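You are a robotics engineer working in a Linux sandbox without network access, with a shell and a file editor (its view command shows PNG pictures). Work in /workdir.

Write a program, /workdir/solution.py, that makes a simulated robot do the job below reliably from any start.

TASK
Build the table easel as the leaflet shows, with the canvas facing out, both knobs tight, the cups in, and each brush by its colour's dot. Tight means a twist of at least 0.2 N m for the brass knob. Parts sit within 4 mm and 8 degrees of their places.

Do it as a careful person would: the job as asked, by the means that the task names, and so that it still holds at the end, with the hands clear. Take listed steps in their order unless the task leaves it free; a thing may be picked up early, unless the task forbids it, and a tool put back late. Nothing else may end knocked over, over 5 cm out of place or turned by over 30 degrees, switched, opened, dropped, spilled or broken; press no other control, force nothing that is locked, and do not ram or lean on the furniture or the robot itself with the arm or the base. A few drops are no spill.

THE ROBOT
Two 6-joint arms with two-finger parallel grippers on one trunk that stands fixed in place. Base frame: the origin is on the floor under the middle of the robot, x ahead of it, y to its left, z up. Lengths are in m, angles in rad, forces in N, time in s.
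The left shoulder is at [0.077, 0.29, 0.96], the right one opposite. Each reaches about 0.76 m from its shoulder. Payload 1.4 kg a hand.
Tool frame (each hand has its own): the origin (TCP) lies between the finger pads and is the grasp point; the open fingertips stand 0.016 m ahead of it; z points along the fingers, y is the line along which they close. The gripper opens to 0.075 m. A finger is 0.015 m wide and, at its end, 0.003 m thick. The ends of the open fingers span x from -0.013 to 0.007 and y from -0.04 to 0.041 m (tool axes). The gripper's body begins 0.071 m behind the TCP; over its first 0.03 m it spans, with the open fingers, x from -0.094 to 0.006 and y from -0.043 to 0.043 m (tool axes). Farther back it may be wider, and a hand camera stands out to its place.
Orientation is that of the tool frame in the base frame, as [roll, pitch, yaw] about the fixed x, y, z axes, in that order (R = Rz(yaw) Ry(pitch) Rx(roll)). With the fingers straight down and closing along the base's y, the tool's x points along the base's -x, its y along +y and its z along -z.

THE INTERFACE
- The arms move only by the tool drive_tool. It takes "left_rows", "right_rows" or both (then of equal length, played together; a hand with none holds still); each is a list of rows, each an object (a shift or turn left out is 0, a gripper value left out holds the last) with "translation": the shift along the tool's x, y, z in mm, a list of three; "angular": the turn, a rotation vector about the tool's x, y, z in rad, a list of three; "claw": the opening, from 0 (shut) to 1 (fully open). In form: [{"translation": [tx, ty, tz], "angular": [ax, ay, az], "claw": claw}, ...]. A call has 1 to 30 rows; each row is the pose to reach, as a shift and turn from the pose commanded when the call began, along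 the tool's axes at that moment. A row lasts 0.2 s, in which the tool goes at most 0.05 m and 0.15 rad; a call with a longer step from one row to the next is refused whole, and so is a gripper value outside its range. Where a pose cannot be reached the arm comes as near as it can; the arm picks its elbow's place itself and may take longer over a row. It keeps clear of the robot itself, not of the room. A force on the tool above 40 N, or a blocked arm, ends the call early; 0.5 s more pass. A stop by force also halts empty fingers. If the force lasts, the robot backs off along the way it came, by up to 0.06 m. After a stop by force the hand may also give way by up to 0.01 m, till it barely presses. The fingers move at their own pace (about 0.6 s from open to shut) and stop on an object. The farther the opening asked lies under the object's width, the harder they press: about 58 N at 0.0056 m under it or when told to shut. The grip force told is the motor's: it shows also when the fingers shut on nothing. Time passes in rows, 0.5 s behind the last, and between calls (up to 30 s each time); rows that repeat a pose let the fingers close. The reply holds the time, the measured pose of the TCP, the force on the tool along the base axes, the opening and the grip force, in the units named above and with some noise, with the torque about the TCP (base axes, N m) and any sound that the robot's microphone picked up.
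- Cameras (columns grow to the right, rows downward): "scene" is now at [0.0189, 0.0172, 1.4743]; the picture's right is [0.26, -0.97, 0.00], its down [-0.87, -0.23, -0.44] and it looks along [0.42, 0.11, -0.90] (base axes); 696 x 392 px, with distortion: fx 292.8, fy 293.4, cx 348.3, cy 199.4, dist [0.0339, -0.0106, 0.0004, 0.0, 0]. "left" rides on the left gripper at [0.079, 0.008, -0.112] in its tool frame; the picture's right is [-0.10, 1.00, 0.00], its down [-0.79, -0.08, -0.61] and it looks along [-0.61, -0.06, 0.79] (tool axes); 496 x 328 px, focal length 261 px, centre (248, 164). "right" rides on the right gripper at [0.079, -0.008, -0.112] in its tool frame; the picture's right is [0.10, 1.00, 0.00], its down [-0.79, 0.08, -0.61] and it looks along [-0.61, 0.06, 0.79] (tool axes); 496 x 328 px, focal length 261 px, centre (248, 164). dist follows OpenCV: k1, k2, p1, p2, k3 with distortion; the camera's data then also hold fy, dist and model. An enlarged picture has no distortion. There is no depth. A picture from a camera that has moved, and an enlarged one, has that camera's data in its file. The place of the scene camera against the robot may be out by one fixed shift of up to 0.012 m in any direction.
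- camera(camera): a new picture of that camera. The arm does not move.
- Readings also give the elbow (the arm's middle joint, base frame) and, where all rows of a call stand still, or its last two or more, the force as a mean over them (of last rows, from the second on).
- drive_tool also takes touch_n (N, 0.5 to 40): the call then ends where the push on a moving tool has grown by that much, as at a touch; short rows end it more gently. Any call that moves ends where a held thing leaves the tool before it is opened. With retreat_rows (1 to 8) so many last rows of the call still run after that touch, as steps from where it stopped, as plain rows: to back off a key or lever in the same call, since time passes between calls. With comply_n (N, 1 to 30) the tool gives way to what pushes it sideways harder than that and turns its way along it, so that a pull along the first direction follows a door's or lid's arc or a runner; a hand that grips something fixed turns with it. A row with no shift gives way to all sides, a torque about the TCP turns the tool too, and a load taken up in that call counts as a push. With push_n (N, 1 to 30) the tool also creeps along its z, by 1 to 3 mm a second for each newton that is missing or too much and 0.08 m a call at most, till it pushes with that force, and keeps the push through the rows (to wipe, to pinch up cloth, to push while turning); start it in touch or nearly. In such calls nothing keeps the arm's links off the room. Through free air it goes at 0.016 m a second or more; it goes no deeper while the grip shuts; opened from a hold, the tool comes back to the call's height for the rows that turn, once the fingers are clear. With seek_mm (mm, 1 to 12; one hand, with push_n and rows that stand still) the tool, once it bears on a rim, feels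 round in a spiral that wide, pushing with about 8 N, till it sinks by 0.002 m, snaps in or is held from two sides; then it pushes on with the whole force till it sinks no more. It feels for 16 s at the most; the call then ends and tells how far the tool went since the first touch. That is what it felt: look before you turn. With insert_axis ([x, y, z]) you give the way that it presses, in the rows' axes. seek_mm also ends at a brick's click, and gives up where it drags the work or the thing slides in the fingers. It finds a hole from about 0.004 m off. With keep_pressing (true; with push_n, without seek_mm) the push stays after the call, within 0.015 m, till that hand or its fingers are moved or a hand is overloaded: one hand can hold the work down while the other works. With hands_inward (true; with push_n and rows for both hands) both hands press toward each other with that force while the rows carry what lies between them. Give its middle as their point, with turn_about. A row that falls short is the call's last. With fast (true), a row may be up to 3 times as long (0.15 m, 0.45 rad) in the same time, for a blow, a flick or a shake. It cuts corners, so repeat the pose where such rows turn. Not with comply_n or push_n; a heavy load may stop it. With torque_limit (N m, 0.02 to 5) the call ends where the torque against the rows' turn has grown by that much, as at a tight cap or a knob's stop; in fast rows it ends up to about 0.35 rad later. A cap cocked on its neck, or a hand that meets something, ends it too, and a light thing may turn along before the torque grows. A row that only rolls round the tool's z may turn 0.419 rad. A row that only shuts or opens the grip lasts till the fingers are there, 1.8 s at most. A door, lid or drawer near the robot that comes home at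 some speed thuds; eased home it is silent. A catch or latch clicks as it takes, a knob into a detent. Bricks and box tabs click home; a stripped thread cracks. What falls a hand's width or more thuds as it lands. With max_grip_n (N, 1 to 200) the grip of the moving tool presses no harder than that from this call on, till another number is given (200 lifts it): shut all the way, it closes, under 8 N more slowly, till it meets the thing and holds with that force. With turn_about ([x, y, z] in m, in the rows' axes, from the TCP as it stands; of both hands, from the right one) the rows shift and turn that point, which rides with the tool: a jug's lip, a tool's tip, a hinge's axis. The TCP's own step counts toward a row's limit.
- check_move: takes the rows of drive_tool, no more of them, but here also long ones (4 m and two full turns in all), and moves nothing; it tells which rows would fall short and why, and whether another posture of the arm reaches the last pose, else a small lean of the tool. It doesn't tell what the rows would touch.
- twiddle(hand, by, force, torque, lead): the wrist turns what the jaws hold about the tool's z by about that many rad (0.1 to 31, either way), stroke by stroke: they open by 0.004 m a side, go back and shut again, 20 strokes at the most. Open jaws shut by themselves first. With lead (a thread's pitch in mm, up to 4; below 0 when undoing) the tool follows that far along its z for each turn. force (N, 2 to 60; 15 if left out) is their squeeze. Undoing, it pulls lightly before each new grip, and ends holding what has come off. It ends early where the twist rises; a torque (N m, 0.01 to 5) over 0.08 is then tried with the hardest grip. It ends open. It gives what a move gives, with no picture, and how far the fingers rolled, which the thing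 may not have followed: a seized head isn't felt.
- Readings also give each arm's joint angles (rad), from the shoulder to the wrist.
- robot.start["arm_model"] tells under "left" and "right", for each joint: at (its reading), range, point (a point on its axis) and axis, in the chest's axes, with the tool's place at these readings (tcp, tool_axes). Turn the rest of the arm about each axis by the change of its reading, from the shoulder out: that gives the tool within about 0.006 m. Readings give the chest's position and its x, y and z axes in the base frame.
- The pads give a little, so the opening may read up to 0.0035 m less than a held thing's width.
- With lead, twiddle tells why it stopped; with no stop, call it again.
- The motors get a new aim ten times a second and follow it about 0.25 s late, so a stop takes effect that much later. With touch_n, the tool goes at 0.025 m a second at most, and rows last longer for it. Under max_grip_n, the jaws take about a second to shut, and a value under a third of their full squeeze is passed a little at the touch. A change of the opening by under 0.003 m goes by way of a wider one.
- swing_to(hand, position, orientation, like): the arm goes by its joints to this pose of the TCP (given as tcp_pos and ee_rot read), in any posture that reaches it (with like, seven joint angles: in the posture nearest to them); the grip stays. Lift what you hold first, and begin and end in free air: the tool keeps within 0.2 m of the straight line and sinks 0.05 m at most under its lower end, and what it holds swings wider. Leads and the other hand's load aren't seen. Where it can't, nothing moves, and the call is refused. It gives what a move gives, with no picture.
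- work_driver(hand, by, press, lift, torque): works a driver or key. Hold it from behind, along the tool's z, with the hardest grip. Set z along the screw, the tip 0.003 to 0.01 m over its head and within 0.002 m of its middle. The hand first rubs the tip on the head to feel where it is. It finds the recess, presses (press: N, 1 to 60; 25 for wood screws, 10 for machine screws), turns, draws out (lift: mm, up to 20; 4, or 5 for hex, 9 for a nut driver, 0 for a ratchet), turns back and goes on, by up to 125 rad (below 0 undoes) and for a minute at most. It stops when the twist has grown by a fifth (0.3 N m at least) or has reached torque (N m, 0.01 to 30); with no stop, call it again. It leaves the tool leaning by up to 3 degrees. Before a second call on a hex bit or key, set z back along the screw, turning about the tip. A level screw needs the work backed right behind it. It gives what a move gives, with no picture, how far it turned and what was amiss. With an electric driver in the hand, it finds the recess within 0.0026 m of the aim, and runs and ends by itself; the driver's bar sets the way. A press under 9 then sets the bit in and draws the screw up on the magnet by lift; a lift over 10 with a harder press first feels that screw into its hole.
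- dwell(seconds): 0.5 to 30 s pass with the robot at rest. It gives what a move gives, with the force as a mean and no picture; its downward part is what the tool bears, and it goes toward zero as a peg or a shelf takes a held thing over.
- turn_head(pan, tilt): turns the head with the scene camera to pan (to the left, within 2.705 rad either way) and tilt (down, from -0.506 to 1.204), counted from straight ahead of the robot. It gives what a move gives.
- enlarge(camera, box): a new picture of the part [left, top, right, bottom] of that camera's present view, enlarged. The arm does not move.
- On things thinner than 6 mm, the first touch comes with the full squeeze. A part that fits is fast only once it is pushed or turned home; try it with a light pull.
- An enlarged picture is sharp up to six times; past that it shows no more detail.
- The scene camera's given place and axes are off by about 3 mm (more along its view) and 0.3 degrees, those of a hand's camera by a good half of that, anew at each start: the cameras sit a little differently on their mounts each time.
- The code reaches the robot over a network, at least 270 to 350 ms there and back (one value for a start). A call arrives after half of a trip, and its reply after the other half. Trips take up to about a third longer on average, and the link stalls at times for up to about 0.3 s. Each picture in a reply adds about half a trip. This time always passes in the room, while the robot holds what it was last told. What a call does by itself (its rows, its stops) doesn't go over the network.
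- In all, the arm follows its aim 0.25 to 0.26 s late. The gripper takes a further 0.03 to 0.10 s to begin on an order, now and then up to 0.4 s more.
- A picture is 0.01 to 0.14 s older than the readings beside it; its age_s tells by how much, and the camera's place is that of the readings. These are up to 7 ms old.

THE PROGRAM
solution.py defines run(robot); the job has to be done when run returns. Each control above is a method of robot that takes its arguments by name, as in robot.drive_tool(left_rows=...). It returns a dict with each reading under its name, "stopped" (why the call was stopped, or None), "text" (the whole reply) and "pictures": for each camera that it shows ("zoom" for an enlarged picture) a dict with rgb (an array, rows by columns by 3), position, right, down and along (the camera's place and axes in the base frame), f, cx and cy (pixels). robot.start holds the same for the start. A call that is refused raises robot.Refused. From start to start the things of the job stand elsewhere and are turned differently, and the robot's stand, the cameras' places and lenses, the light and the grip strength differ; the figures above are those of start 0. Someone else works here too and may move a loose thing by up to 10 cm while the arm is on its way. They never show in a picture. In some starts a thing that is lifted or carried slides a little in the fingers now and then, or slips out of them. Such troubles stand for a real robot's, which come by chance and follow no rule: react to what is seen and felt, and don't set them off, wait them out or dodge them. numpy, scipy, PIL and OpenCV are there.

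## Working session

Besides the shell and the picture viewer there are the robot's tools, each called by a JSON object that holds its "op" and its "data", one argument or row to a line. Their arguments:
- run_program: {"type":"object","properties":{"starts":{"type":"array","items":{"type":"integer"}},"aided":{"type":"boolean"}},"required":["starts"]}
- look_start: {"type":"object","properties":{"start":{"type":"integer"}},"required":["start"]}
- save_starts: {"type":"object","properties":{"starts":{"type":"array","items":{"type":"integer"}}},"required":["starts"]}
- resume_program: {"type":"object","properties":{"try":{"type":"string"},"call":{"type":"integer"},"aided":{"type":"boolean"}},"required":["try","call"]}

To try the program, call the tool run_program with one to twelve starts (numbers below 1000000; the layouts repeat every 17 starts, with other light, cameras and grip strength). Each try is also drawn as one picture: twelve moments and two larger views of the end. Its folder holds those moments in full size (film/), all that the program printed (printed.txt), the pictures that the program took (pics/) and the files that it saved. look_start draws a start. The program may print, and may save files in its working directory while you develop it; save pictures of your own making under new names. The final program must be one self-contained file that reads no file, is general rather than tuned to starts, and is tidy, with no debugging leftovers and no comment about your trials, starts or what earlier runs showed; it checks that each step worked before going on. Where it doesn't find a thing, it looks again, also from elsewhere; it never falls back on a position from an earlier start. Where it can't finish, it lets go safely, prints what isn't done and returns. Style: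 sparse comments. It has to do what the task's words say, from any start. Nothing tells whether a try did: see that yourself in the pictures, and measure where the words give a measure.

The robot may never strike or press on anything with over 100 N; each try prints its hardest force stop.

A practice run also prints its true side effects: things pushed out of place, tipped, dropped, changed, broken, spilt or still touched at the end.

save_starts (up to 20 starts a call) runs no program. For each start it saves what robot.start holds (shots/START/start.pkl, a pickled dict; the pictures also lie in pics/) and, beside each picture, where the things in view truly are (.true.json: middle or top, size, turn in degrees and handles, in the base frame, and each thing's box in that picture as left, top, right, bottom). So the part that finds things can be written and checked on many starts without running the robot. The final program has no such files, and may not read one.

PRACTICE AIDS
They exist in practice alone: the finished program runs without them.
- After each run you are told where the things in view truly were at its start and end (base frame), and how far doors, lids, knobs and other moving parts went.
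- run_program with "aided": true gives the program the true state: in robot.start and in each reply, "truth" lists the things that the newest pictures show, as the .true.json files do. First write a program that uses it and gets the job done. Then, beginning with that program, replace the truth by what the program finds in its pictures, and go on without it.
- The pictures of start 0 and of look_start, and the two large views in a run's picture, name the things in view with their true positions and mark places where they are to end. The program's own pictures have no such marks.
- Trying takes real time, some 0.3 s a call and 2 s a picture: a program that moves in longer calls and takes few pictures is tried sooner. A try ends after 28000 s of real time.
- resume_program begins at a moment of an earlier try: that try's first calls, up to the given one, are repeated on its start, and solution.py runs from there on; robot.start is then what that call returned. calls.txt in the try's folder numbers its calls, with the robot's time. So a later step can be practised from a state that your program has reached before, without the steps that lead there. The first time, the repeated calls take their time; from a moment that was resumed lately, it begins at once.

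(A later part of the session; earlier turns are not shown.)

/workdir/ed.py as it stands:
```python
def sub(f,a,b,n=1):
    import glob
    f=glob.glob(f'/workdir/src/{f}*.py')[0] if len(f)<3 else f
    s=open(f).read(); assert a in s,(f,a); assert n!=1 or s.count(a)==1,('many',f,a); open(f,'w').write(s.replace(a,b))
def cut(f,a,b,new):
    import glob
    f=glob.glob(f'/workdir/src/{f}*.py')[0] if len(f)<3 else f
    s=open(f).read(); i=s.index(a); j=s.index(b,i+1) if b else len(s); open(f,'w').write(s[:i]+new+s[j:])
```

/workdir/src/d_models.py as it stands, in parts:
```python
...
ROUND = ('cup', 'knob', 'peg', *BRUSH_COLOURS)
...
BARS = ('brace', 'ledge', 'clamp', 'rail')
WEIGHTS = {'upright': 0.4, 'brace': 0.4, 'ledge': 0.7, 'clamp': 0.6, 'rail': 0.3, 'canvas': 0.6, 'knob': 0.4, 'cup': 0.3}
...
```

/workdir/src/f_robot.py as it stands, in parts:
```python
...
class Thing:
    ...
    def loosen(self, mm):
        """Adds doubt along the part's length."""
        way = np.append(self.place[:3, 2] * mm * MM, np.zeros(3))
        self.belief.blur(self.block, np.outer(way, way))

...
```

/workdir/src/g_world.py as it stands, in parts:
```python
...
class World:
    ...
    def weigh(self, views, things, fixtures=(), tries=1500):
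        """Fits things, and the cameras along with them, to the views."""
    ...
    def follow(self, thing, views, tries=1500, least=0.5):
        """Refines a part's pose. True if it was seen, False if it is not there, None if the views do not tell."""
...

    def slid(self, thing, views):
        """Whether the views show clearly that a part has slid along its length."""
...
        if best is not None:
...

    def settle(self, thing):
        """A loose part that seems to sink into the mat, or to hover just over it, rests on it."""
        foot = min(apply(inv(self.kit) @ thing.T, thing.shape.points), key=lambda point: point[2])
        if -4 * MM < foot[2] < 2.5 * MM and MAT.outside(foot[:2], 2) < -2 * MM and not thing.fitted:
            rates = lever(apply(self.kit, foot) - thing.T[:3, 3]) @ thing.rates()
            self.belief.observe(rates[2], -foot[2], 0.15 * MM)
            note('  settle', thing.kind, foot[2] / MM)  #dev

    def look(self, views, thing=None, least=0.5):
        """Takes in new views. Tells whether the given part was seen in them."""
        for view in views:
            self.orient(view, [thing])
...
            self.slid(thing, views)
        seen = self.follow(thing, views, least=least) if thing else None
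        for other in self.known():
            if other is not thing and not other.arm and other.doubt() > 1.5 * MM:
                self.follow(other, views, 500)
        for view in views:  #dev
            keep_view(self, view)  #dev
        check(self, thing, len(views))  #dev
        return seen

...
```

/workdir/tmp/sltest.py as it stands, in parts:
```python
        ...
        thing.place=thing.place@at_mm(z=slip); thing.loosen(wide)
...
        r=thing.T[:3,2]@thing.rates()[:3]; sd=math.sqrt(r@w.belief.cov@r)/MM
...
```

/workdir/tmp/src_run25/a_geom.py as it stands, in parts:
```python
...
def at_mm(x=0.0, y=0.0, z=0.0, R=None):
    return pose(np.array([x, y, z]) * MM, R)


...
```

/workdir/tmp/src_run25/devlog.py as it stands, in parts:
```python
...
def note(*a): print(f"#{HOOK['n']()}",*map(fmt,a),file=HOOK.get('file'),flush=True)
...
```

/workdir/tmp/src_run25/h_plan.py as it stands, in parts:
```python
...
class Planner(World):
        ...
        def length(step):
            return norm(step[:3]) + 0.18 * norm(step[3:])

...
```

```bash
cd /workdir && diff -r -q src tmp/src_run25 | grep -v pycache; cat > tmp/e1.py <<'E'
from ed import *
cut('g','''    def slid(self, thing, views):''','''    def settle(self, thing):''','''    def slid(self, thing, views):
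        """Whether the views show clearly that a part has slid along its length."""
        cov, place = self.belief.cov.copy(), thing.place
        best, least = None, max(self.weigh(views, [thing]).evidence(), 0) + 5
        thing.loosen(2)
        for mm in (-20, -16, -12, -8, -4, 4, 8, 12, 16):
            thing.place = place @ at_mm(z=mm)
            evidence = self.weigh(views, [thing], tries=500).evidence() - (mm / 10) ** 2
            if evidence > least:
                note('SLID', thing.kind, evidence - least, mm)  #dev
                best, least = thing.place, evidence
        self.belief.cov, thing.place = cov, place if best is None else best
        if best is not None:
            thing.loosen(4)
        return best is not None

''')
sub('g','''        tall = thing and thing.arm and thing.kind in SLOTS
        seen = thing and ((tall and self.slid(thing, views)) or self.follow(thing, views, least=least))
''','''        if thing and thing.arm and thing.kind in RODS:
            self.slid(thing, views)
        seen = self.follow(thing, views, least=least) if thing else None
''')
sub('d',"BARS = (","RODS = ('upright', *BRUSH_COLOURS)\nBARS = (")
sub('tmp/sltest.py',"s=w.slid(thing,views) or w.follow(thing,views); L=log.getvalue().split()","w.slid(thing,views); s=w.follow(thing,views); L=log.getvalue().split(); L[3:4]=[str(sum(float(l.split()[3]) for l in log.getvalue().splitlines() if 'SLID' in l))]")
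E
./py tmp/e1.py; V="[(0,0),(0,5),(12,0),(12,5),(6,0),(-12,0)]"; (./py tmp/sltest.py "$V" 29_8 29_14 > tmp/s1.txt 2>&1 &); time ./py tmp/sltest.py "$V" 29_12 29_15; sleep 25; cat tmp/s1.txt
```

```text
Files src/f_robot.py and tmp/src_run25/f_robot.py differ
Files src/g_world.py and tmp/src_run25/g_world.py differ
29_12_1_0060   rs   16.3 |  16.4±9.8     16.3±11.0     28.1±9.7     27.9±9.7     22.4±9.7      4.4±9.8   
29_12_1_0063   l    16.4 |  -0.7±1.4     -0.5±1.3      1.5±1.5S0    7.3±1.6      1.2±1.4S0    1.1±1.4   
29_12_1_0064   l    -0.7 |  -0.1±0.6     -0.1±0.6     -0.1±0.6S20  -0.1±0.6     -0.1±0.6S15  -0.1±0.6S10
29_12_1_0067   l    -0.1 |  -0.2±0.3      0.0±2.2     11.8±0.3      7.7±1.2      5.8±0.3    -12.1±0.3   
29_12_1_0068   l    -0.2 |  -0.2±0.2     -0.4±0.4     -0.4±0.4S5   -0.3±0.4     -0.4±0.4S7  -12.3±0.3   
29_12_1_0073   rsl   0.1 |  -0.9±0.7      1.5±0.7      1.5±0.7S11  -0.8±0.7     -0.8±0.7S5  -12.4±1.7   
29_12_1_0083   rsl   0.4 |   0.7±2.0      0.8±5.4     12.9±2.0     12.3±2.8      6.9±2.0    -11.3±2.0   
29_15_19_0916  rs    0.4 |   0.7±0.3      0.7±0.3      0.7±0.3S14   0.7±0.3      0.7±0.3S18   0.7±0.3S18
29_15_19_0919  rs    0.7 |   0.7±0.2      0.7±0.2      0.7±0.2S18   0.7±0.2      0.7±0.2S22   0.7±0.2S14
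29_15_19_0927  rs    0.3 |   0.4±0.3      0.4±0.3      0.4±0.3S0    0.4±0.3S2    0.4±0.3S7    0.4±0.3S6 
29_15_1_0059   rs    5.8 |   5.8±6.2      5.8±8.0     17.3±6.1     16.7±6.1     11.9±6.1     -6.2±6.2   
29_15_1_0062   l     5.6 |   1.6±1.3      1.0±1.1      3.4±1.1      0.9±1.1      3.5±1.1     -1.9±1.4   
29_15_1_0063   l     1.6 |   0.5±0.6      0.5±0.5      0.5±0.5S21   0.5±0.5S5    0.5±0.5S16   0.5±0.5S15
29_15_1_0066   l     0.5 |   0.1±0.3      0.4±1.2     12.2±0.3      8.7±1.3      6.2±0.3    -11.8±0.3   
29_15_1_0067   l     0.1 |   0.0±0.2      2.3±0.4      2.3±0.4S6    2.3±0.3      2.3±0.4S2  -11.8±0.2   
29_15_1_0075   rsl   1.4 |   2.4±0.8      2.4±0.8      0.2±0.8S9    2.4±0.8S0    0.2±0.8S10   0.2±0.8S0 
29_15_1_0085   rsl   0.9 |   1.8±2.2      1.8±5.4     13.9±2.2      1.8±6.8S0    7.8±2.2    -10.2±2.2   
29_15_1_0093   rsl   0.2 |   0.1±1.6      0.1±5.3     12.5±1.2     10.7±1.7      6.1±1.5    -11.9±1.6   
29_15_2_0115   rs    9.5 |   9.5±2.0      9.5±5.4     21.5±1.5     23.0±2.1     15.5±1.9     -2.5±2.0   
29_15_2_0118   l    10.5 |   1.4±1.0S2    1.9±1.0      1.4±1.0S1    2.1±0.9S2    2.1±0.9S1   -0.0±0.9   
29_15_2_0119   l     9.8 |   0.1±0.3S24   0.1±0.3      0.1±0.3S29   0.1±0.3S8    0.1±0.3S25   0.0±0.3   
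29_15_2_0122   l     9.5 |   0.0±0.9S2    4.5±1.1     21.2±0.8     19.1±1.5     15.5±0.8     -2.1±0.8   
29_15_2_0123   l     9.6 |   0.1±0.3S24   0.1±0.3      0.1±0.3S24   0.1±0.3S23   0.1±0.3S22   0.1±0.3S3 
29_15_2_0127   rsl   8.0 |  -0.4±0.4S19  -0.4±0.3     -0.4±0.4S21  -0.5±0.4S22  -0.3±0.4S24  -0.4±0.4S3 
29_15_2_0137   rsl   6.9 |   0.2±0.4S2    0.3±0.4     18.9±0.7      0.2±0.4S1    0.2±0.4S2    0.2±0.4S2 
29_15_2_0144   rsl   6.3 |   0.3±0.3S2    0.3±0.3     18.3±0.7      0.3±0.3S0    0.3±0.3S3    0.3±0.3S2 
29_14_16_0754  rs   -0.2 |  -0.3±0.2     -0.3±0.2     -0.3±0.2S12  -0.3±0.2     -0.3±0.2S24  -0.3±0.2S13
29_14_16_0757  rs    0.4 |   0.4±0.2      0.4±0.2      0.4±0.2S16   0.4±0.2      0.4±0.2S13   0.4±0.2S9 
29_14_16_0765  rs   -0.4 |  -0.3±0.2     -0.3±0.2     -0.3±0.2S6   21.8±0.2S3   -0.3±0.2S10  -0.3±0.2S8 
29_14_1_0059   ls    0.1 |   0.5±1.6      0.5±2.0      0.5±1.9S15   2.2±1.9      2.8±1.6     -0.3±1.9S5 
29_14_1_0062   r     0.5 |   0.7±0.6      0.8±1.0     12.5±0.7      8.5±1.6      6.6±0.6    -11.3±0.7   
29_14_1_0063   r     0.9 |   0.3±0.2      0.1±0.3      0.1±0.3S18   0.2±0.3      0.1±0.3S12   0.1±0.3S14
29_14_1_0067   lsr  -0.1 |  -0.1±0.2     -0.1±0.2     -0.1±0.2S39  -0.1±0.2     -0.1±0.2S34  -0.1±0.2S20
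29_14_1_0078   lsr  -1.0 |  -0.2±0.5     -0.4±0.5     -0.3±0.6S1    0.2±0.6S4   -0.4±0.5S1   -0.3±0.6S3 
29_14_2_0101   rs   -0.8 |  -0.8±2.1     -0.8±5.4     10.9±1.6     10.4±1.8      5.1±1.9    -12.8±2.1   
29_14_2_0104   l    -1.0 |  -0.4±0.8     -0.3±0.8     -0.2±0.8S1    0.1±0.8     -0.2±0.8S0   -0.2±0.8S0 
29_14_2_0105   l    -0.4 |  -0.3±0.4     -0.3±0.4      1.9±0.4S16   2.0±0.3     -0.3±0.4S10   1.9±0.4S15
29_14_2_0108   l    -0.3 |  -0.4±0.3     -0.6±1.0     -0.6±1.0S5   -0.6±1.0S1   -0.8±0.9S2   -0.6±1.0S2 
29_14_2_0109   l    -0.4 |  -0.5±0.2     -0.6±0.3     -0.6±0.3S21  -0.5±0.3     -0.5±0.3S18  -0.6±0.3S18
29_14_2_0114   rsl  -0.2 |  -0.3±0.3     -0.3±0.3     -0.3±0.3S33  -0.3±0.4     -0.3±0.3S24  -0.3±0.3S9 
29_14_2_0124   rsl  -0.3 |   0.1±0.4      0.3±0.4      0.3±0.4S6    0.3±0.4S4    0.3±0.4S4    0.3±0.4S2 
29_8_16_0778   rs    0.2 |   0.2±0.4      0.2±0.4      0.2±0.4S20   0.2±0.4      0.2±0.4S22   0.2±0.4S12
29_8_16_0782   rs   -0.2 |  -0.1±0.4     -0.2±0.4     -0.2±0.4S16  -0.1±0.4     -0.2±0.4S11  -0.2±0.4S9 
29_8_16_0790   rs    0.4 |   0.5±0.4      0.5±0.4      0.5±0.4S5    0.5±0.4S1    0.5±0.4S4    0.5±0.4S4 
29_8_1_0058    rs    3.7 |   3.7±8.0      3.7±9.4     16.1±7.9     16.4±7.9     10.0±7.9     -8.3±8.0   
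29_8_1_0061    l     3.7 |   0.5±1.1      0.4±1.2     -0.0±1.1      0.5±1.1      0.4±1.1      0.2±1.2   
29_8_1_0062    l     0.4 |   1.7±0.7      1.8±0.7      1.8±0.7S16  -0.2±0.6S1   -0.1±0.6S13   1.8±0.7S13
29_8_1_0065    l     1.7 |   1.8±0.3      2.9±1.2     13.8±0.3      3.7±1.2      7.9±0.3    -10.1±0.4   
29_8_1_0066    l     1.8 |  -2.6±0.3S2   -1.0±0.3     -2.6±0.3S13  -2.5±0.3S1   -2.6±0.3S11  -2.6±0.3S9 
29_8_1_0071    rsl   2.8 |   1.5±0.7      0.1±0.7     -0.5±0.7S8   -0.5±0.7S9   -0.5±0.7S6   -9.4±1.6   
29_8_1_0078    rsl   1.4 |   1.2±1.4      1.3±1.4      1.3±1.4S7    1.3±1.4S9    1.5±1.4S5  -10.9±2.1   
29_8_1_0084    rsl   2.0 |   1.2±1.0      1.8±5.2      1.0±1.0S10   1.0±1.0S8    1.0±1.0S8  -10.2±1.3   
29_8_2_0115    rs    1.8 |   1.8±2.0      1.8±5.4     13.9±1.8     14.3±2.2      7.8±1.9    -10.2±2.0   
29_8_2_0118    l     1.3 |   0.0±0.8     -0.4±0.9     -0.4±0.9S1   -0.2±0.9S0   -0.5±0.9S1   -0.6±0.9S0 
29_8_2_0119    l    -0.0 |  -0.6±0.3     -0.7±0.3     -0.7±0.3S14  -0.7±0.3S4   -0.7±0.3S11  -0.7±0.3S15
29_8_2_0122    l     0.4 |   0.4±0.3     -3.6±0.9      0.7±0.9S0    1.3±1.0     -0.5±0.9S0  -11.6±0.3   
29_8_2_0123    l     0.4 |   0.3±0.3      2.4±0.3      2.4±0.3S9    2.5±0.3      2.4±0.3S8    2.4±0.3S8 
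29_8_2_0128    rsl  -0.0 |   0.3±0.3      0.3±0.3      0.3±0.3S28   0.3±0.3      0.3±0.3S25   0.3±0.3S11
29_8_2_0138    rsl  -0.2 |   0.2±0.3      0.3±0.3      0.3±0.3S2    0.3±0.3S1    0.3±0.3S5    0.3±0.3S5 
real	1m13.986s
user	1m12.007s
sys	0m0.415s
```

```bash
cd /workdir; ls; wc -l src/*.py; cat src/h_plan.py
```

```text
__pycache__
build.py
dev.py
ed.py
fstat.py
harness.py
jerr.py
mock.py
mont.py
pics
plot.py
py
runs
shots
solution.py
src
start0
state.py
stiff.py
stub.py
summ.py
tmp
   129 src/a_geom.py
    74 src/b_kin.py
   188 src/c_shape.py
   152 src/d_models.py
    11 src/devlog.py
   287 src/e_vision.py
   389 src/f_robot.py
   347 src/g_world.py
   416 src/h_plan.py
   286 src/i_hand.py
   258 src/j_job.py
  2537 total
from g_world import *  #dev


# ---------------------------------------------------------------- grasps and paths

class Grasp:
    """The tool's pose on a part. Point lies between the pads; their tips end dip below it and at most deep past it (mm)."""

    def __init__(self, point, yaw, tilt, width, cost=0.0, dip=99, frame=np.eye(4), deep=14):
        R = tool_axes(yaw * DEG, tilt * DEG)
        beyond = np.clip((dip - 5.7 * abs(R[2, 0])) / max(-R[2, 2], 0.01), 3, deep)
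        self.G = at_mm(*point) @ frame @ pose(R=R) @ at_mm(z=beyond - 16)
        self.width, self.cost = width * MM, cost


def bar_grasps(kind):
    """Across the bar; leaning to the front, where that keeps the hand's camera clear of the uprights."""
    (front, _, bottom), (back, _, top) = SHAPES[kind].low / MM, SHAPES[kind].high / MM
    top = min(top, 11.8)
    leans = {'brace': (0, 8, 12, 16, 20, 24), 'ledge': (0, 8, 12, 16, 20), 'clamp': (0, 9), 'rail': (0, 10, 18)}[kind]
    spots = (-30, -15, 0, 10, 20, 30, 40) + (87,) * (kind == 'brace')
    for lean, yaw, tilt, y, shallow in itertools.product(leans, (90, -90), range(-60, 61, 5), spots, (0, 3.3)):
        frame = spin(EY, -lean)
        width = frame[:3, 0] @ [back - front, 0, top - bottom]
        point = np.array([back, y, top]) - frame[:3, 0] * width / 2 + frame[:3, 2] * (shallow - 5 * (lean == 0))
        cost = (lean / 20) ** 2 + min(y / 60, 1) ** 2 + (tilt / 80) ** 2 + shallow / (2.5 if lean else 6)
        yield Grasp(point, yaw, tilt, width, cost, 6.5, frame)


def grasps(kind):
    product = itertools.product
    if kind in BARS:
        return list(bar_grasps(kind))
    if kind == 'base':
        return [Grasp((-30, y, 19), 0, tilt, 38, ((tilt - 65) / 20) ** 2, 12) for y, tilt in product(POSTS, range(30, 66, 5))]
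    if kind == 'upright':
        return [Grasp((0, 0, z), yaw, tilt, 14 if yaw else 20, min(abs(tilt - 50) / 60, 1) ** 2 + z / 400 + (deep < 14), deep=deep)
                for z, yaw, tilt, deep in product((180, 165, 150, 130, 110), (0, 90), range(-130, 131, 10), (14, 4.5))]
    if kind == 'canvas':
        return [Grasp((0, y, 89), yaw, tilt, 12.9, (y / 60) ** 2)
                for y, yaw, tilt in product(range(-40, 41, 10), (90, -90), range(-60, 61, 5))]
    if kind == 'peg':
        return [Grasp((0, 0, z), 0, tilt, 14, ((tilt - 40) / 60) ** 2 + ((z + 10) / 6) ** 2, 5, spin(EY, -90))
                for z, tilt in product((-10, -12, -14, -16), range(-20, 61, 5))]
    if kind == 'cup':
        return [Grasp((0, 0, z), 0, tilt, 30, (tilt / 120) ** 2 + abs(z - 32) / 30, dip, deep=9)
                for (z, dip), tilt in product(((32, 8), (20, 12), (10, 8)), range(-140, 141, 5))]
    if kind == 'knob':
        return [Grasp((0, 0, 9.5), 0, tilt, 25.8, ((tilt - 50) / 30) ** 2, 7) for tilt in range(-40, 66, 5)]
    return [Grasp((0, 0, z), 0, tilt, 14, min(abs(tilt - 30) / 60, 1) ** 2 + z / 60 + (deep < 14), deep=deep)
            for z, tilt, deep in product((52, 60, 76), range(-130, 131, 10), (14, 4.5))]


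def twins(kind):
    """The turns that leave a part looking the same."""
    count = {'peg': 8, 'upright': 2, 'brace': 2, 'rail': 2}.get(kind, 24 if kind in ROUND else 1)
    return np.array([spin(EZ, 360 * k / count) for k in range(count)])


class Seat:
    """A part's place. short(d) is its pose d mm before it is home; it engages at depth and is guided from snug on."""

    def __init__(self, short, depth, forces=(), wiggle=0.0, cost=0.0, snug=999):
        self.short, self.depth, self.forces, self.wiggle, self.cost, self.snug = short, depth, forces, wiggle, cost, snug
        self.caught, self.start, self.stop = max(depth - 6.5, 3.2), depth + 16, 0

    def stretch(self, start, stop, cost=0.0):
        """The same seat, for a grasp that takes the part along a stretch of its way only."""
        seat = copy.copy(self)
        seat.start, seat.stop, seat.cost = start, stop, self.cost + cost
        return seat

    def way(self):
        marks = [self.start, *np.linspace(min(self.depth, self.start), self.stop, int(self.depth / 17) + 2)]
        return np.array([self.short(d) for d in marks])

    def axis(self):
        return unit(self.short(0)[:3, 3] - self.short(1)[:3, 3])

    def left(self, thing):
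        """How many mm the part still has to go."""
        return float((self.short(0)[:3, 3] - thing.T[:3, 3]) @ self.axis()) / MM

    def twin(self, thing):
        """Of the turns that leave the part looking the same, the one that it has here."""
        return max(twins(thing.kind), key=lambda turn: ((self.short(0) @ turn)[:3, :3] * thing.T[:3, :3]).sum())

    def has(self, thing, left=3.0, aside=None, degrees=6.5):
        """Whether the part is in, with no more than so much left to go."""
        T, aside = self.short(self.left(thing)) @ self.twin(thing), aside or (3.2 if thing.kind == 'canvas' else 5.5)
        turn = angle(T[:3, 2], thing.T[:3, 2]) if thing.kind in ROUND else norm(gap(thing.T, T)[3:])
        return -4 < self.left(thing) < left and norm(thing.T[:3, 3] - T[:3, 3]) < aside * MM and turn < degrees * DEG

    def engages(self, thing):
        return bool(self.forces) and self.has(thing, self.caught, 7, 15)


def lying(T, cost=0.0):
    return Seat(lambda d: shifted(T, EZ * d * MM), 16, cost=cost)


def as_found(thing):
    """The canvas may also be taken at a slant: the closing fingers then tip it forward in its rack."""
    T, leans = thing.T, (0, 5, 9, 13, 17, 21) if thing.kind == 'canvas' and thing.T[2, 2] > 0.9 else (0,)
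    return [lying(turned_about(T, apply(T, EZ * 0.089), -T[:3, 1] * lean * DEG), (lean / 15) ** 2) for lean in leans]


class Transfer:
    """Finds the cheapest chain of grasps that takes a part from the first of some stations to the second,
    if need be by way of the others. A station is a list of seats. Clearances are worked out only when they matter."""

    def __init__(self, planner, thing, stations):
        self.planner, self.thing = planner, thing
        self.obstacles = planner.obstacles(planner.arms[0], thing)
        self.holds = list(itertools.product(planner.arms, grasps(thing.kind)))
        self.prices = np.array([g.cost for _, g in self.holds])
        self.tools = np.array([g.G for _, g in self.holds])
        for failed in planner.mishaps:
            alike = (self.tools[:, :3, :3] * failed.grasp.G[:3, :3]).sum((1, 2)) > 2.95
            self.prices += np.array([arm is failed.arm for arm, _ in self.holds]) * (0.2 + 0.4 * alike)
        self.tips = np.array([apply(g.G, np.vstack([f.points + EY * k * g.width / 2 for k, f in FINGERS.items()]))
                              for _, g in self.holds])
        self.variants, self.costs, self.rated = [], [], {}
        self.least = np.zeros((0, len(self.holds)))
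        self.extend(stations)

    def extend(self, stations):
        turns = twins(self.thing.kind)
        for seats in stations:
            ways = np.concatenate([seat.way() @ turns[:, None] for seat in seats])
            floor = min(apply(ways[0, -1], self.thing.shape.points)[:, 2].min(), self.planner.kit[2, 3])
            above = (self.tips @ ways[:, -1, 2, :3].T).min(1) + ways[:, -1, 2, 3] > floor - MM - self.planner.leeway
            costs = np.full(above.shape, np.inf)
            for arm in self.planner.arms:
                h, j = np.nonzero(above & np.array([[a is arm] for a, _ in self.holds]))
                far = norm(ways[0, -1, :3, 3] - arm.chain.shoulder)
                costs[h, j] = self.planner.strain(arm, ways[j] @ self.tools[h, None]) + far
            self.variants.append(list(itertools.product(seats, turns)))
            self.costs.append(costs + [seat.cost for seat, _ in self.variants[-1]])
        self.least = np.array([costs.min(1) for costs in self.costs])

    def rate(self, station, hold):
        """Adds the cost of clearance to a hold's best variant at a station. False if that was done before."""
        j = self.costs[station][hold].argmin()
        if (station, hold, j) in self.rated:
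            return False
        (arm, grasp), (seat, turn) = self.holds[hold], self.variants[station][j]
        if clearance([(PALM, grasp.G), (CAMERAS[arm.side], grasp.G)], [(self.thing.shape, np.eye(4))], 0.01) < 4 * MM:
            rating = (np.inf,)
        elif seat.forces:
            rating = (self.planner.crowding(arm, seat.way()[::-1] @ turn @ grasp.G, grasp.width + 5 * MM, self.obstacles),)
        else:
            rating = self.planner.way_out(arm, seat.short(0) @ turn @ grasp.G, grasp.width, self.obstacles)
        self.rated[station, hold, j] = rating
        self.costs[station][hold, j] += rating[0] - 0.1
        self.least[station, hold] = self.costs[station][hold].min()
        return True

    def leg(self, a, b):
        while True:
            totals = self.least[a] + self.least[b] + self.prices
            hold = totals.argmin()
            if totals[hold] == np.inf:
                return None
            if not (self.rate(b, hold) or self.rate(a, hold)):
                break
        i, j = (self.costs[station][hold].argmin() for station in (a, b))
        (arm, grasp), (start, turn), (seat, twin) = self.holds[hold], self.variants[a][i], self.variants[b][j]
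        return SimpleNamespace(cost=totals[hold], thing=self.thing, arm=arm, grasp=grasp, approach=self.rated[a, hold, i][1:],
                               turn=inv(self.thing.T) @ start.short(0) @ turn, seat=seat, twin=twin)

    def detour(self, limit):
        """The first leg of the cheapest chain with the fewest stops, none of whose legs costs over the limit."""
        best = (2 * limit, None)
        for tries in range(60 * (len(self.least) > 2)):
            onward = [(self.least + self.least[1] + self.prices).min(1)]
            while len(onward) < (5 if onward[-1][0] == np.inf else 2):
                by_hold = (self.least[2:] + onward[-1][2:, None]).min(0)
                onward.append((self.least + by_hold + self.prices).min(1))
            if onward[-1][0] + 0.1 * tries >= best[0]:
                break
            chain = [0]
            for rest in onward[-2::-1]:
                chain.append(2 + ((self.least[2:] + self.least[chain[-1]] + self.prices).min(1) + rest[2:]).argmin())
            legs = [self.leg(a, b) for a, b in zip(chain, chain[1:] + [1])]
            if all(leg and leg.cost < limit for leg in legs):
                best = min(best, (sum(leg.cost for leg in legs), legs[0]), key=lambda option: option[0])
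                note('  detour', tries, chain, np.array([leg.cost for leg in legs]), len(self.rated))  #dev
        return best[1]


class Planner(World):
    MARGIN, leeway = 0.022, 0.0

    def obstacles(self, arm, but=None):
        other = self.other(arm)
        return ([(s, self.kit) for s in [TABLE, LEAFLET, MAT] + PROPS + RACKS] + [(TRUNK, arm.mount)]
                + [(t.shape, t.T) for t in self.known() if t.arm is not arm and t is not but]
                + other.body(other.q, other.width)[:6 * (but is None)])

    def room(self, arm, q, width, obstacles, enough, load=()):
        """The clearance of fingers and load, or that of the rest of the arm less a margin."""
        body = arm.body(q, width)
        near = clearance(body[4:] + [(s, body[2][1] @ T) for s, T in load], obstacles, enough)
        if body[2][1][0, 3] - arm.mount[0, 3] < 0.4:  # the robot guards its trunk by the readings
            near = clearance(arm.body(q - arm.q + arm.angles, width), [(TRUNK, arm.mount)], near + 4 * MM) - 4 * MM
        return clearance(body[:4], obstacles, near + 4 * MM) - 4 * MM

    def escape(self, arm, q, room):
        """The shortest straight way out of a tight place, as joint angles."""
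        H, here, best = arm.tool(q), room(q), [q]
        ways = [-H[:3, 2], EZ, -self.kit[:3, 0]]
        ways += [unit(a + b) for a, b in itertools.combinations(ways, 2)] + [EY, -EY]
        paths, most = [[q] for _ in ways], here + 3 * MM
        for distance in np.arange(0.01, 0.3 * (here < 0.012), 0.01):
            for k in [k for k, path in enumerate(paths) if path]:
                q = arm.joints(shifted(H, ways[k] * distance))
                free = room(q)
                paths[k] = paths[k] + [q] if arm.slack(q) > 0.02 and free > min(here - 0.5 * MM, 0.6 * here) else None
                if paths[k] and free > most:
                    best, most = paths[k], free
            if most > self.MARGIN:
                break
        return best

    def route(self, arm, ends, room):
        """A free path in joint space, by two trees that grow toward each other."""
        rng = self.rng
        tools = [arm.tool(q) for q in ends]
        rooms = [room(q) - 2 * MM for q in ends]

        def length(step):
            return norm(step[:3]) + 0.18 * norm(step[3:])

        def advance(a, b, margin=self.MARGIN):
            done = s = 0.0
            while done < 1:
                q = a + (b - a) * s
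                need = min(margin, *(r + 0.12 * length(gap(arm.tool(q), H)) for r, H in zip(rooms, tools)))
                spare = room(q) - min(need, max(need * care, 5 * MM))
                if spare < 0:
                    break
                done, s = s, min(1.0, s + (spare + 0.012) / max(length(arm.chain.jacobian(q) @ (b - a)), 1e-6))
            return done

        def grow(tree, target):
            branch = min(tree, key=lambda path: norm(path[-1] - target))
            done = advance(branch[-1], target)
            if done > 0.1:
                tree.append(branch + [branch[-1] + (target - branch[-1]) * (done if done == 1 else 0.8 * done)])
            return done

        def cut_short(path):
            if len(path) < 3:
                return path
            last = next((k for k in range(len(path) - 1, 1, -1) if advance(path[0], path[k]) == 1), 1)
            return [path[0]] + cut_short(path[last:])

        def keep_low(path):
            for k in list(range(1, len(path) - 1)) * 16:
                a, b, c = path[k - 1:k + 2]
                H = arm.tool(b + (a + (c - a) * rng.uniform() - b) * 0.4 * rng.uniform())
                q = arm.joints(shifted(H, -EZ * 0.06 * rng.uniform() * (H[2, 3] > max(T[2, 3] for T in tools))))
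                if arm.tool(q)[2, 3] < arm.tool(b)[2, 3] and arm.slack(q) > 0.06 and all(
                        advance(q, end, 0.036) == 1 for end in (a, c)):
                    path[k] = q
            return path

        care = 1.0
        if advance(*ends) == 1:
            return list(ends)
        trees = [[[q]] for q in ends]
        for k in range(1500):
            tree, other, care = trees[k % 2], trees[1 - k % 2], min(1, 120 / (k + 1))
            q = tree[rng.integers(len(tree))][-1]
            H = shifted(arm.tool(q + (other[0][0] - q) * rng.uniform() ** 2), EZ * 0.25 * rng.uniform(0.2, 1) ** 2)
            scatter = min(0.03 * k, 1.5) * rng.uniform()
            target = arm.joints(nudged(H, rng.normal(size=6) * np.repeat([0.08, 0.4], 3) * scatter))
            if arm.slack(target) > 0.06 and grow(tree, target) > 0.1 and grow(other, tree[-1][-1]) == 1:
                note('  route', k)  #dev
                path, care = cut_short(trees[0][-1] + trees[1][-1][-2::-1]), 1.0
                return keep_low(path) if arm.held else path
        raise Setback('no free way for the %s arm' % arm.name)

    def travel(self, arm, H, jaws=None):
        """Takes the tool to a pose through free air, slowly where things are near."""
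        obstacles, load = self.obstacles(arm), [(arm.held.shape, arm.held.place)] if arm.held else []
        arm.trim = np.zeros(3)

        def room(q, width=max(jaws or 0, arm.width)):
            return self.room(arm, q, width, obstacles, 0.05, load)

        out = self.escape(arm, arm.q, lambda q: room(q, arm.width))
        arm.glide([arm.tool(q) for q in out[1:]], 0.015)
        home = self.escape(arm, arm.joints(H), room)
        path = self.route(arm, (arm.q, home[-1]), room) + home[-2::-1]
        fine = np.vstack([np.linspace(a, b, int(np.abs(b - a).max() / 0.01) + 2) for a, b in zip(path, path[1:])])
        poses = [arm.tool(q) for q in fine]
        steps = np.array([gap(B, A) for A, B in zip(poses, poses[1:])])
        care = self.MARGIN / np.clip([room(q) for q in fine[::5]], self.MARGIN / 3, self.MARGIN)
        time = np.max([np.linalg.norm(steps[:, :3], axis=1) / 0.04, np.linalg.norm(steps[:, 3:], axis=1) / 0.12,
                       np.abs(np.diff(fine, axis=0)).max(1) / 0.14], axis=0)
        time = (time * care.repeat(5)[:len(time)]).cumsum()
        count = math.ceil(time[-1]) + 2
        pace = np.minimum(np.minimum(np.arange(count), np.arange(count)[::-1]) + 1, 3).cumsum()
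        marks = np.searchsorted(time, pace[:-1] / pace[-1] * time[-1])
        arm.glide([poses[k] for k in marks] + [H], 0.048, jaws)
        off = gap(arm.aim, arm.reading)
        if norm(off[:3]) > 15 * MM or norm(off[3:]) > 0.06:
            note('travel OFF', off / MM)  #dev
            arm.anchor(arm.reading)
            raise Setback('the %s arm did not get there' % arm.name)

    def park(self, arm):
        if not arm.parked:
            self.travel(arm, self.parking(arm))
            arm.anchor(arm.aim)
            arm.parked = True

    def parking(self, arm):
        return arm.mount @ pose([0.2, 0.58 * arm.side, 1.03], tool_axes(arm.side * 1.1, 0.4))

    def view_from_hand(self, arm, targets, busy=(), unlike=None, distances=(0.22, 0.27, 0.34), dips=(20, 30, 40, 50, 65)):
        """Brings a free hand's camera to where it sees the points, from another side than unlike does."""
        targets = np.atleast_2d(targets)
        middle, options = targets.mean(0), []
        first = unit((self.head.camera[:3, 3] if unlike is None else unlike) - middle)
        for yaw, dip, roll, distance in itertools.product(range(0, 360, 15), dips, (0, 25, -25), distances):
            along = rot(EZ * yaw * DEG) @ rot(EY * dip * DEG) @ rot(EX * roll * DEG)
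            C = pose(middle - along[:, 0] * distance, along[:, [1, 2, 0]]) @ spin(EX, -14)
            H = C @ inv(arm.lens)
            cost = 4 * distance + abs(roll) / 100 + 3 * max(0, 0.9 - angle(-along[:, 0], first))
            options.append((cost + norm(H[:3, 3] - arm.H[:3, 3]), H, C[:3, 3]))
        joints = arm.joints(np.array([H for _, H, _ in options]))
        obstacles = self.obstacles(arm) + list(busy)
        blockers = self.blockers(arm)[0] + [(s, T, 5 * MM) for s, T in busy]
        for k in sorted(np.flatnonzero(arm.slack(joints) > 0.1), key=lambda k: options[k][0]):
            _, H, eye = options[k]
            X = targets + unit(eye - targets) * 0.02
            if unhidden(eye, X, blockers).all() and self.room(arm, joints[k], OPENING, obstacles, 0.04) > 0.03:
                self.travel(arm, H, OPENING)
                return True
        return False

    def strain(self, arm, poses):
        """A cost for being near the ends of the arm's reach, over the last axis of an array of poses."""
        q = arm.joints(poses)
        slack = arm.slack(q).min(-1)
        cost = 2 * np.maximum(0, 1 - slack / 0.18) ** 2 + 0.08 * (q[..., 4:] ** 2).sum(-1).mean(-1)
        return np.where(slack > 0.025, cost, np.inf)

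    def crowding(self, arm, poses, width, obstacles, forced=False):
        least = 8 * MM
        for q in arm.joints(np.array(poses)):
            least = self.room(arm, q, width, obstacles, least)
            if least < 0.5 * MM - self.leeway and not forced:
                return np.inf
        return 1.5 * (1 - least / (8 * MM)) ** 2

    def way_out(self, arm, H, width, obstacles, forced=False):
        """The cost, opening and offset with which the open hand best comes to or leaves a pose."""
        best, back = (np.inf, None, None), -H[:3, 2]
        for extra, cost in ((16, 0.0), (10, 0.15), (6, 0.5)):
            jaws = min(width + extra * MM, OPENING)
            here = self.crowding(arm, [H], jaws, obstacles, forced)
            for k, way in enumerate((back, unit(back + EZ), EZ)):
                poses = np.array([shifted(H, way * d) for d in (0, 0.012, 0.025, 0.04)])
                total = cost + 0.05 * k + min(self.strain(arm, poses), 3 if forced else np.inf)
                if total + here < best[0]:
                    later = self.crowding(arm, poses[1:], jaws, obstacles, forced)
                    total += max(here, later) + 0.3 * later
                    best = min(best, (total, jaws, way * 0.04), key=lambda option: option[0])
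        return best

    def stages(self, thing):
        """Free places where the part could be put down: on the mat, and for a bar across the base."""
        obstacles = [(s, T) for s, T in self.obstacles(self.arms[0], thing) if s not in (MAT, TABLE)]
        spots = list(itertools.product(range(-160, 60, 15), range(-400, 401, 25), range(0, 360, 15)))
        usual, others = RESTS.get(thing.kind, ([], []))
        seats = []
        for x, turn in itertools.product((-34, -40, -46) * (thing.kind in BARS), (0, 180)):
            T = self.base.T @ at_mm(x, 0, BASE_TOP) @ spin(EZ, turn) @ resting(thing.kind, usual[0])
            if clearance([(thing.shape, T)], [(t.shape, t.T) for t in self.known()[1:] if t is not thing], 0.01) > 7 * MM:
                seats.append([lying(T)])
        for degrees in others + usual[:1] * (thing.kind not in SLOTS):
            rest, count = resting(thing.kind, degrees), len(seats) + 250
            for x, y, yaw in np.random.default_rng(0).permutation(spots):
                T = at_mm(x, y) @ spin(EZ, yaw) @ rest
                if len(seats) < count and MAT.outside(apply(T, thing.shape.points)[:, :2], 2).max() < -8 * MM:
                    room = clearance([(thing.shape, self.kit @ T)], obstacles, 0.04)
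                    if room > 0.014:
                        seats.append([lying(self.kit @ T, (1 - room / 0.04) ** 2)])
        return seats

    def cheapest(self, things, seats):
        transfers = [Transfer(self, thing, [as_found(thing), seats]) for thing in things]
        best = min(filter(None, (transfer.leg(0, 1) for transfer in transfers)), key=lambda leg: leg.cost, default=None)
        for transfer in transfers * (best is None or bool(best.cost > 5)):
            transfer.extend(self.stages(transfer.thing))
            first = transfer.detour(best.cost - 1 if best else np.inf)
            if first:
                return first
        return best

    def plan(self, things, seats):
        """The next move of one of the parts: into a seat, or else to where it can be grasped better."""
        for thing in things:
            self.settle(thing)
        for self.leeway in (0.0, 2.5 * MM):
            best = self.cheapest(things, seats)
            if best:
                return best
        for thing in things:
            if not thing.fitted:
                thing.forget()
        raise Setback('no grasp serves')
```

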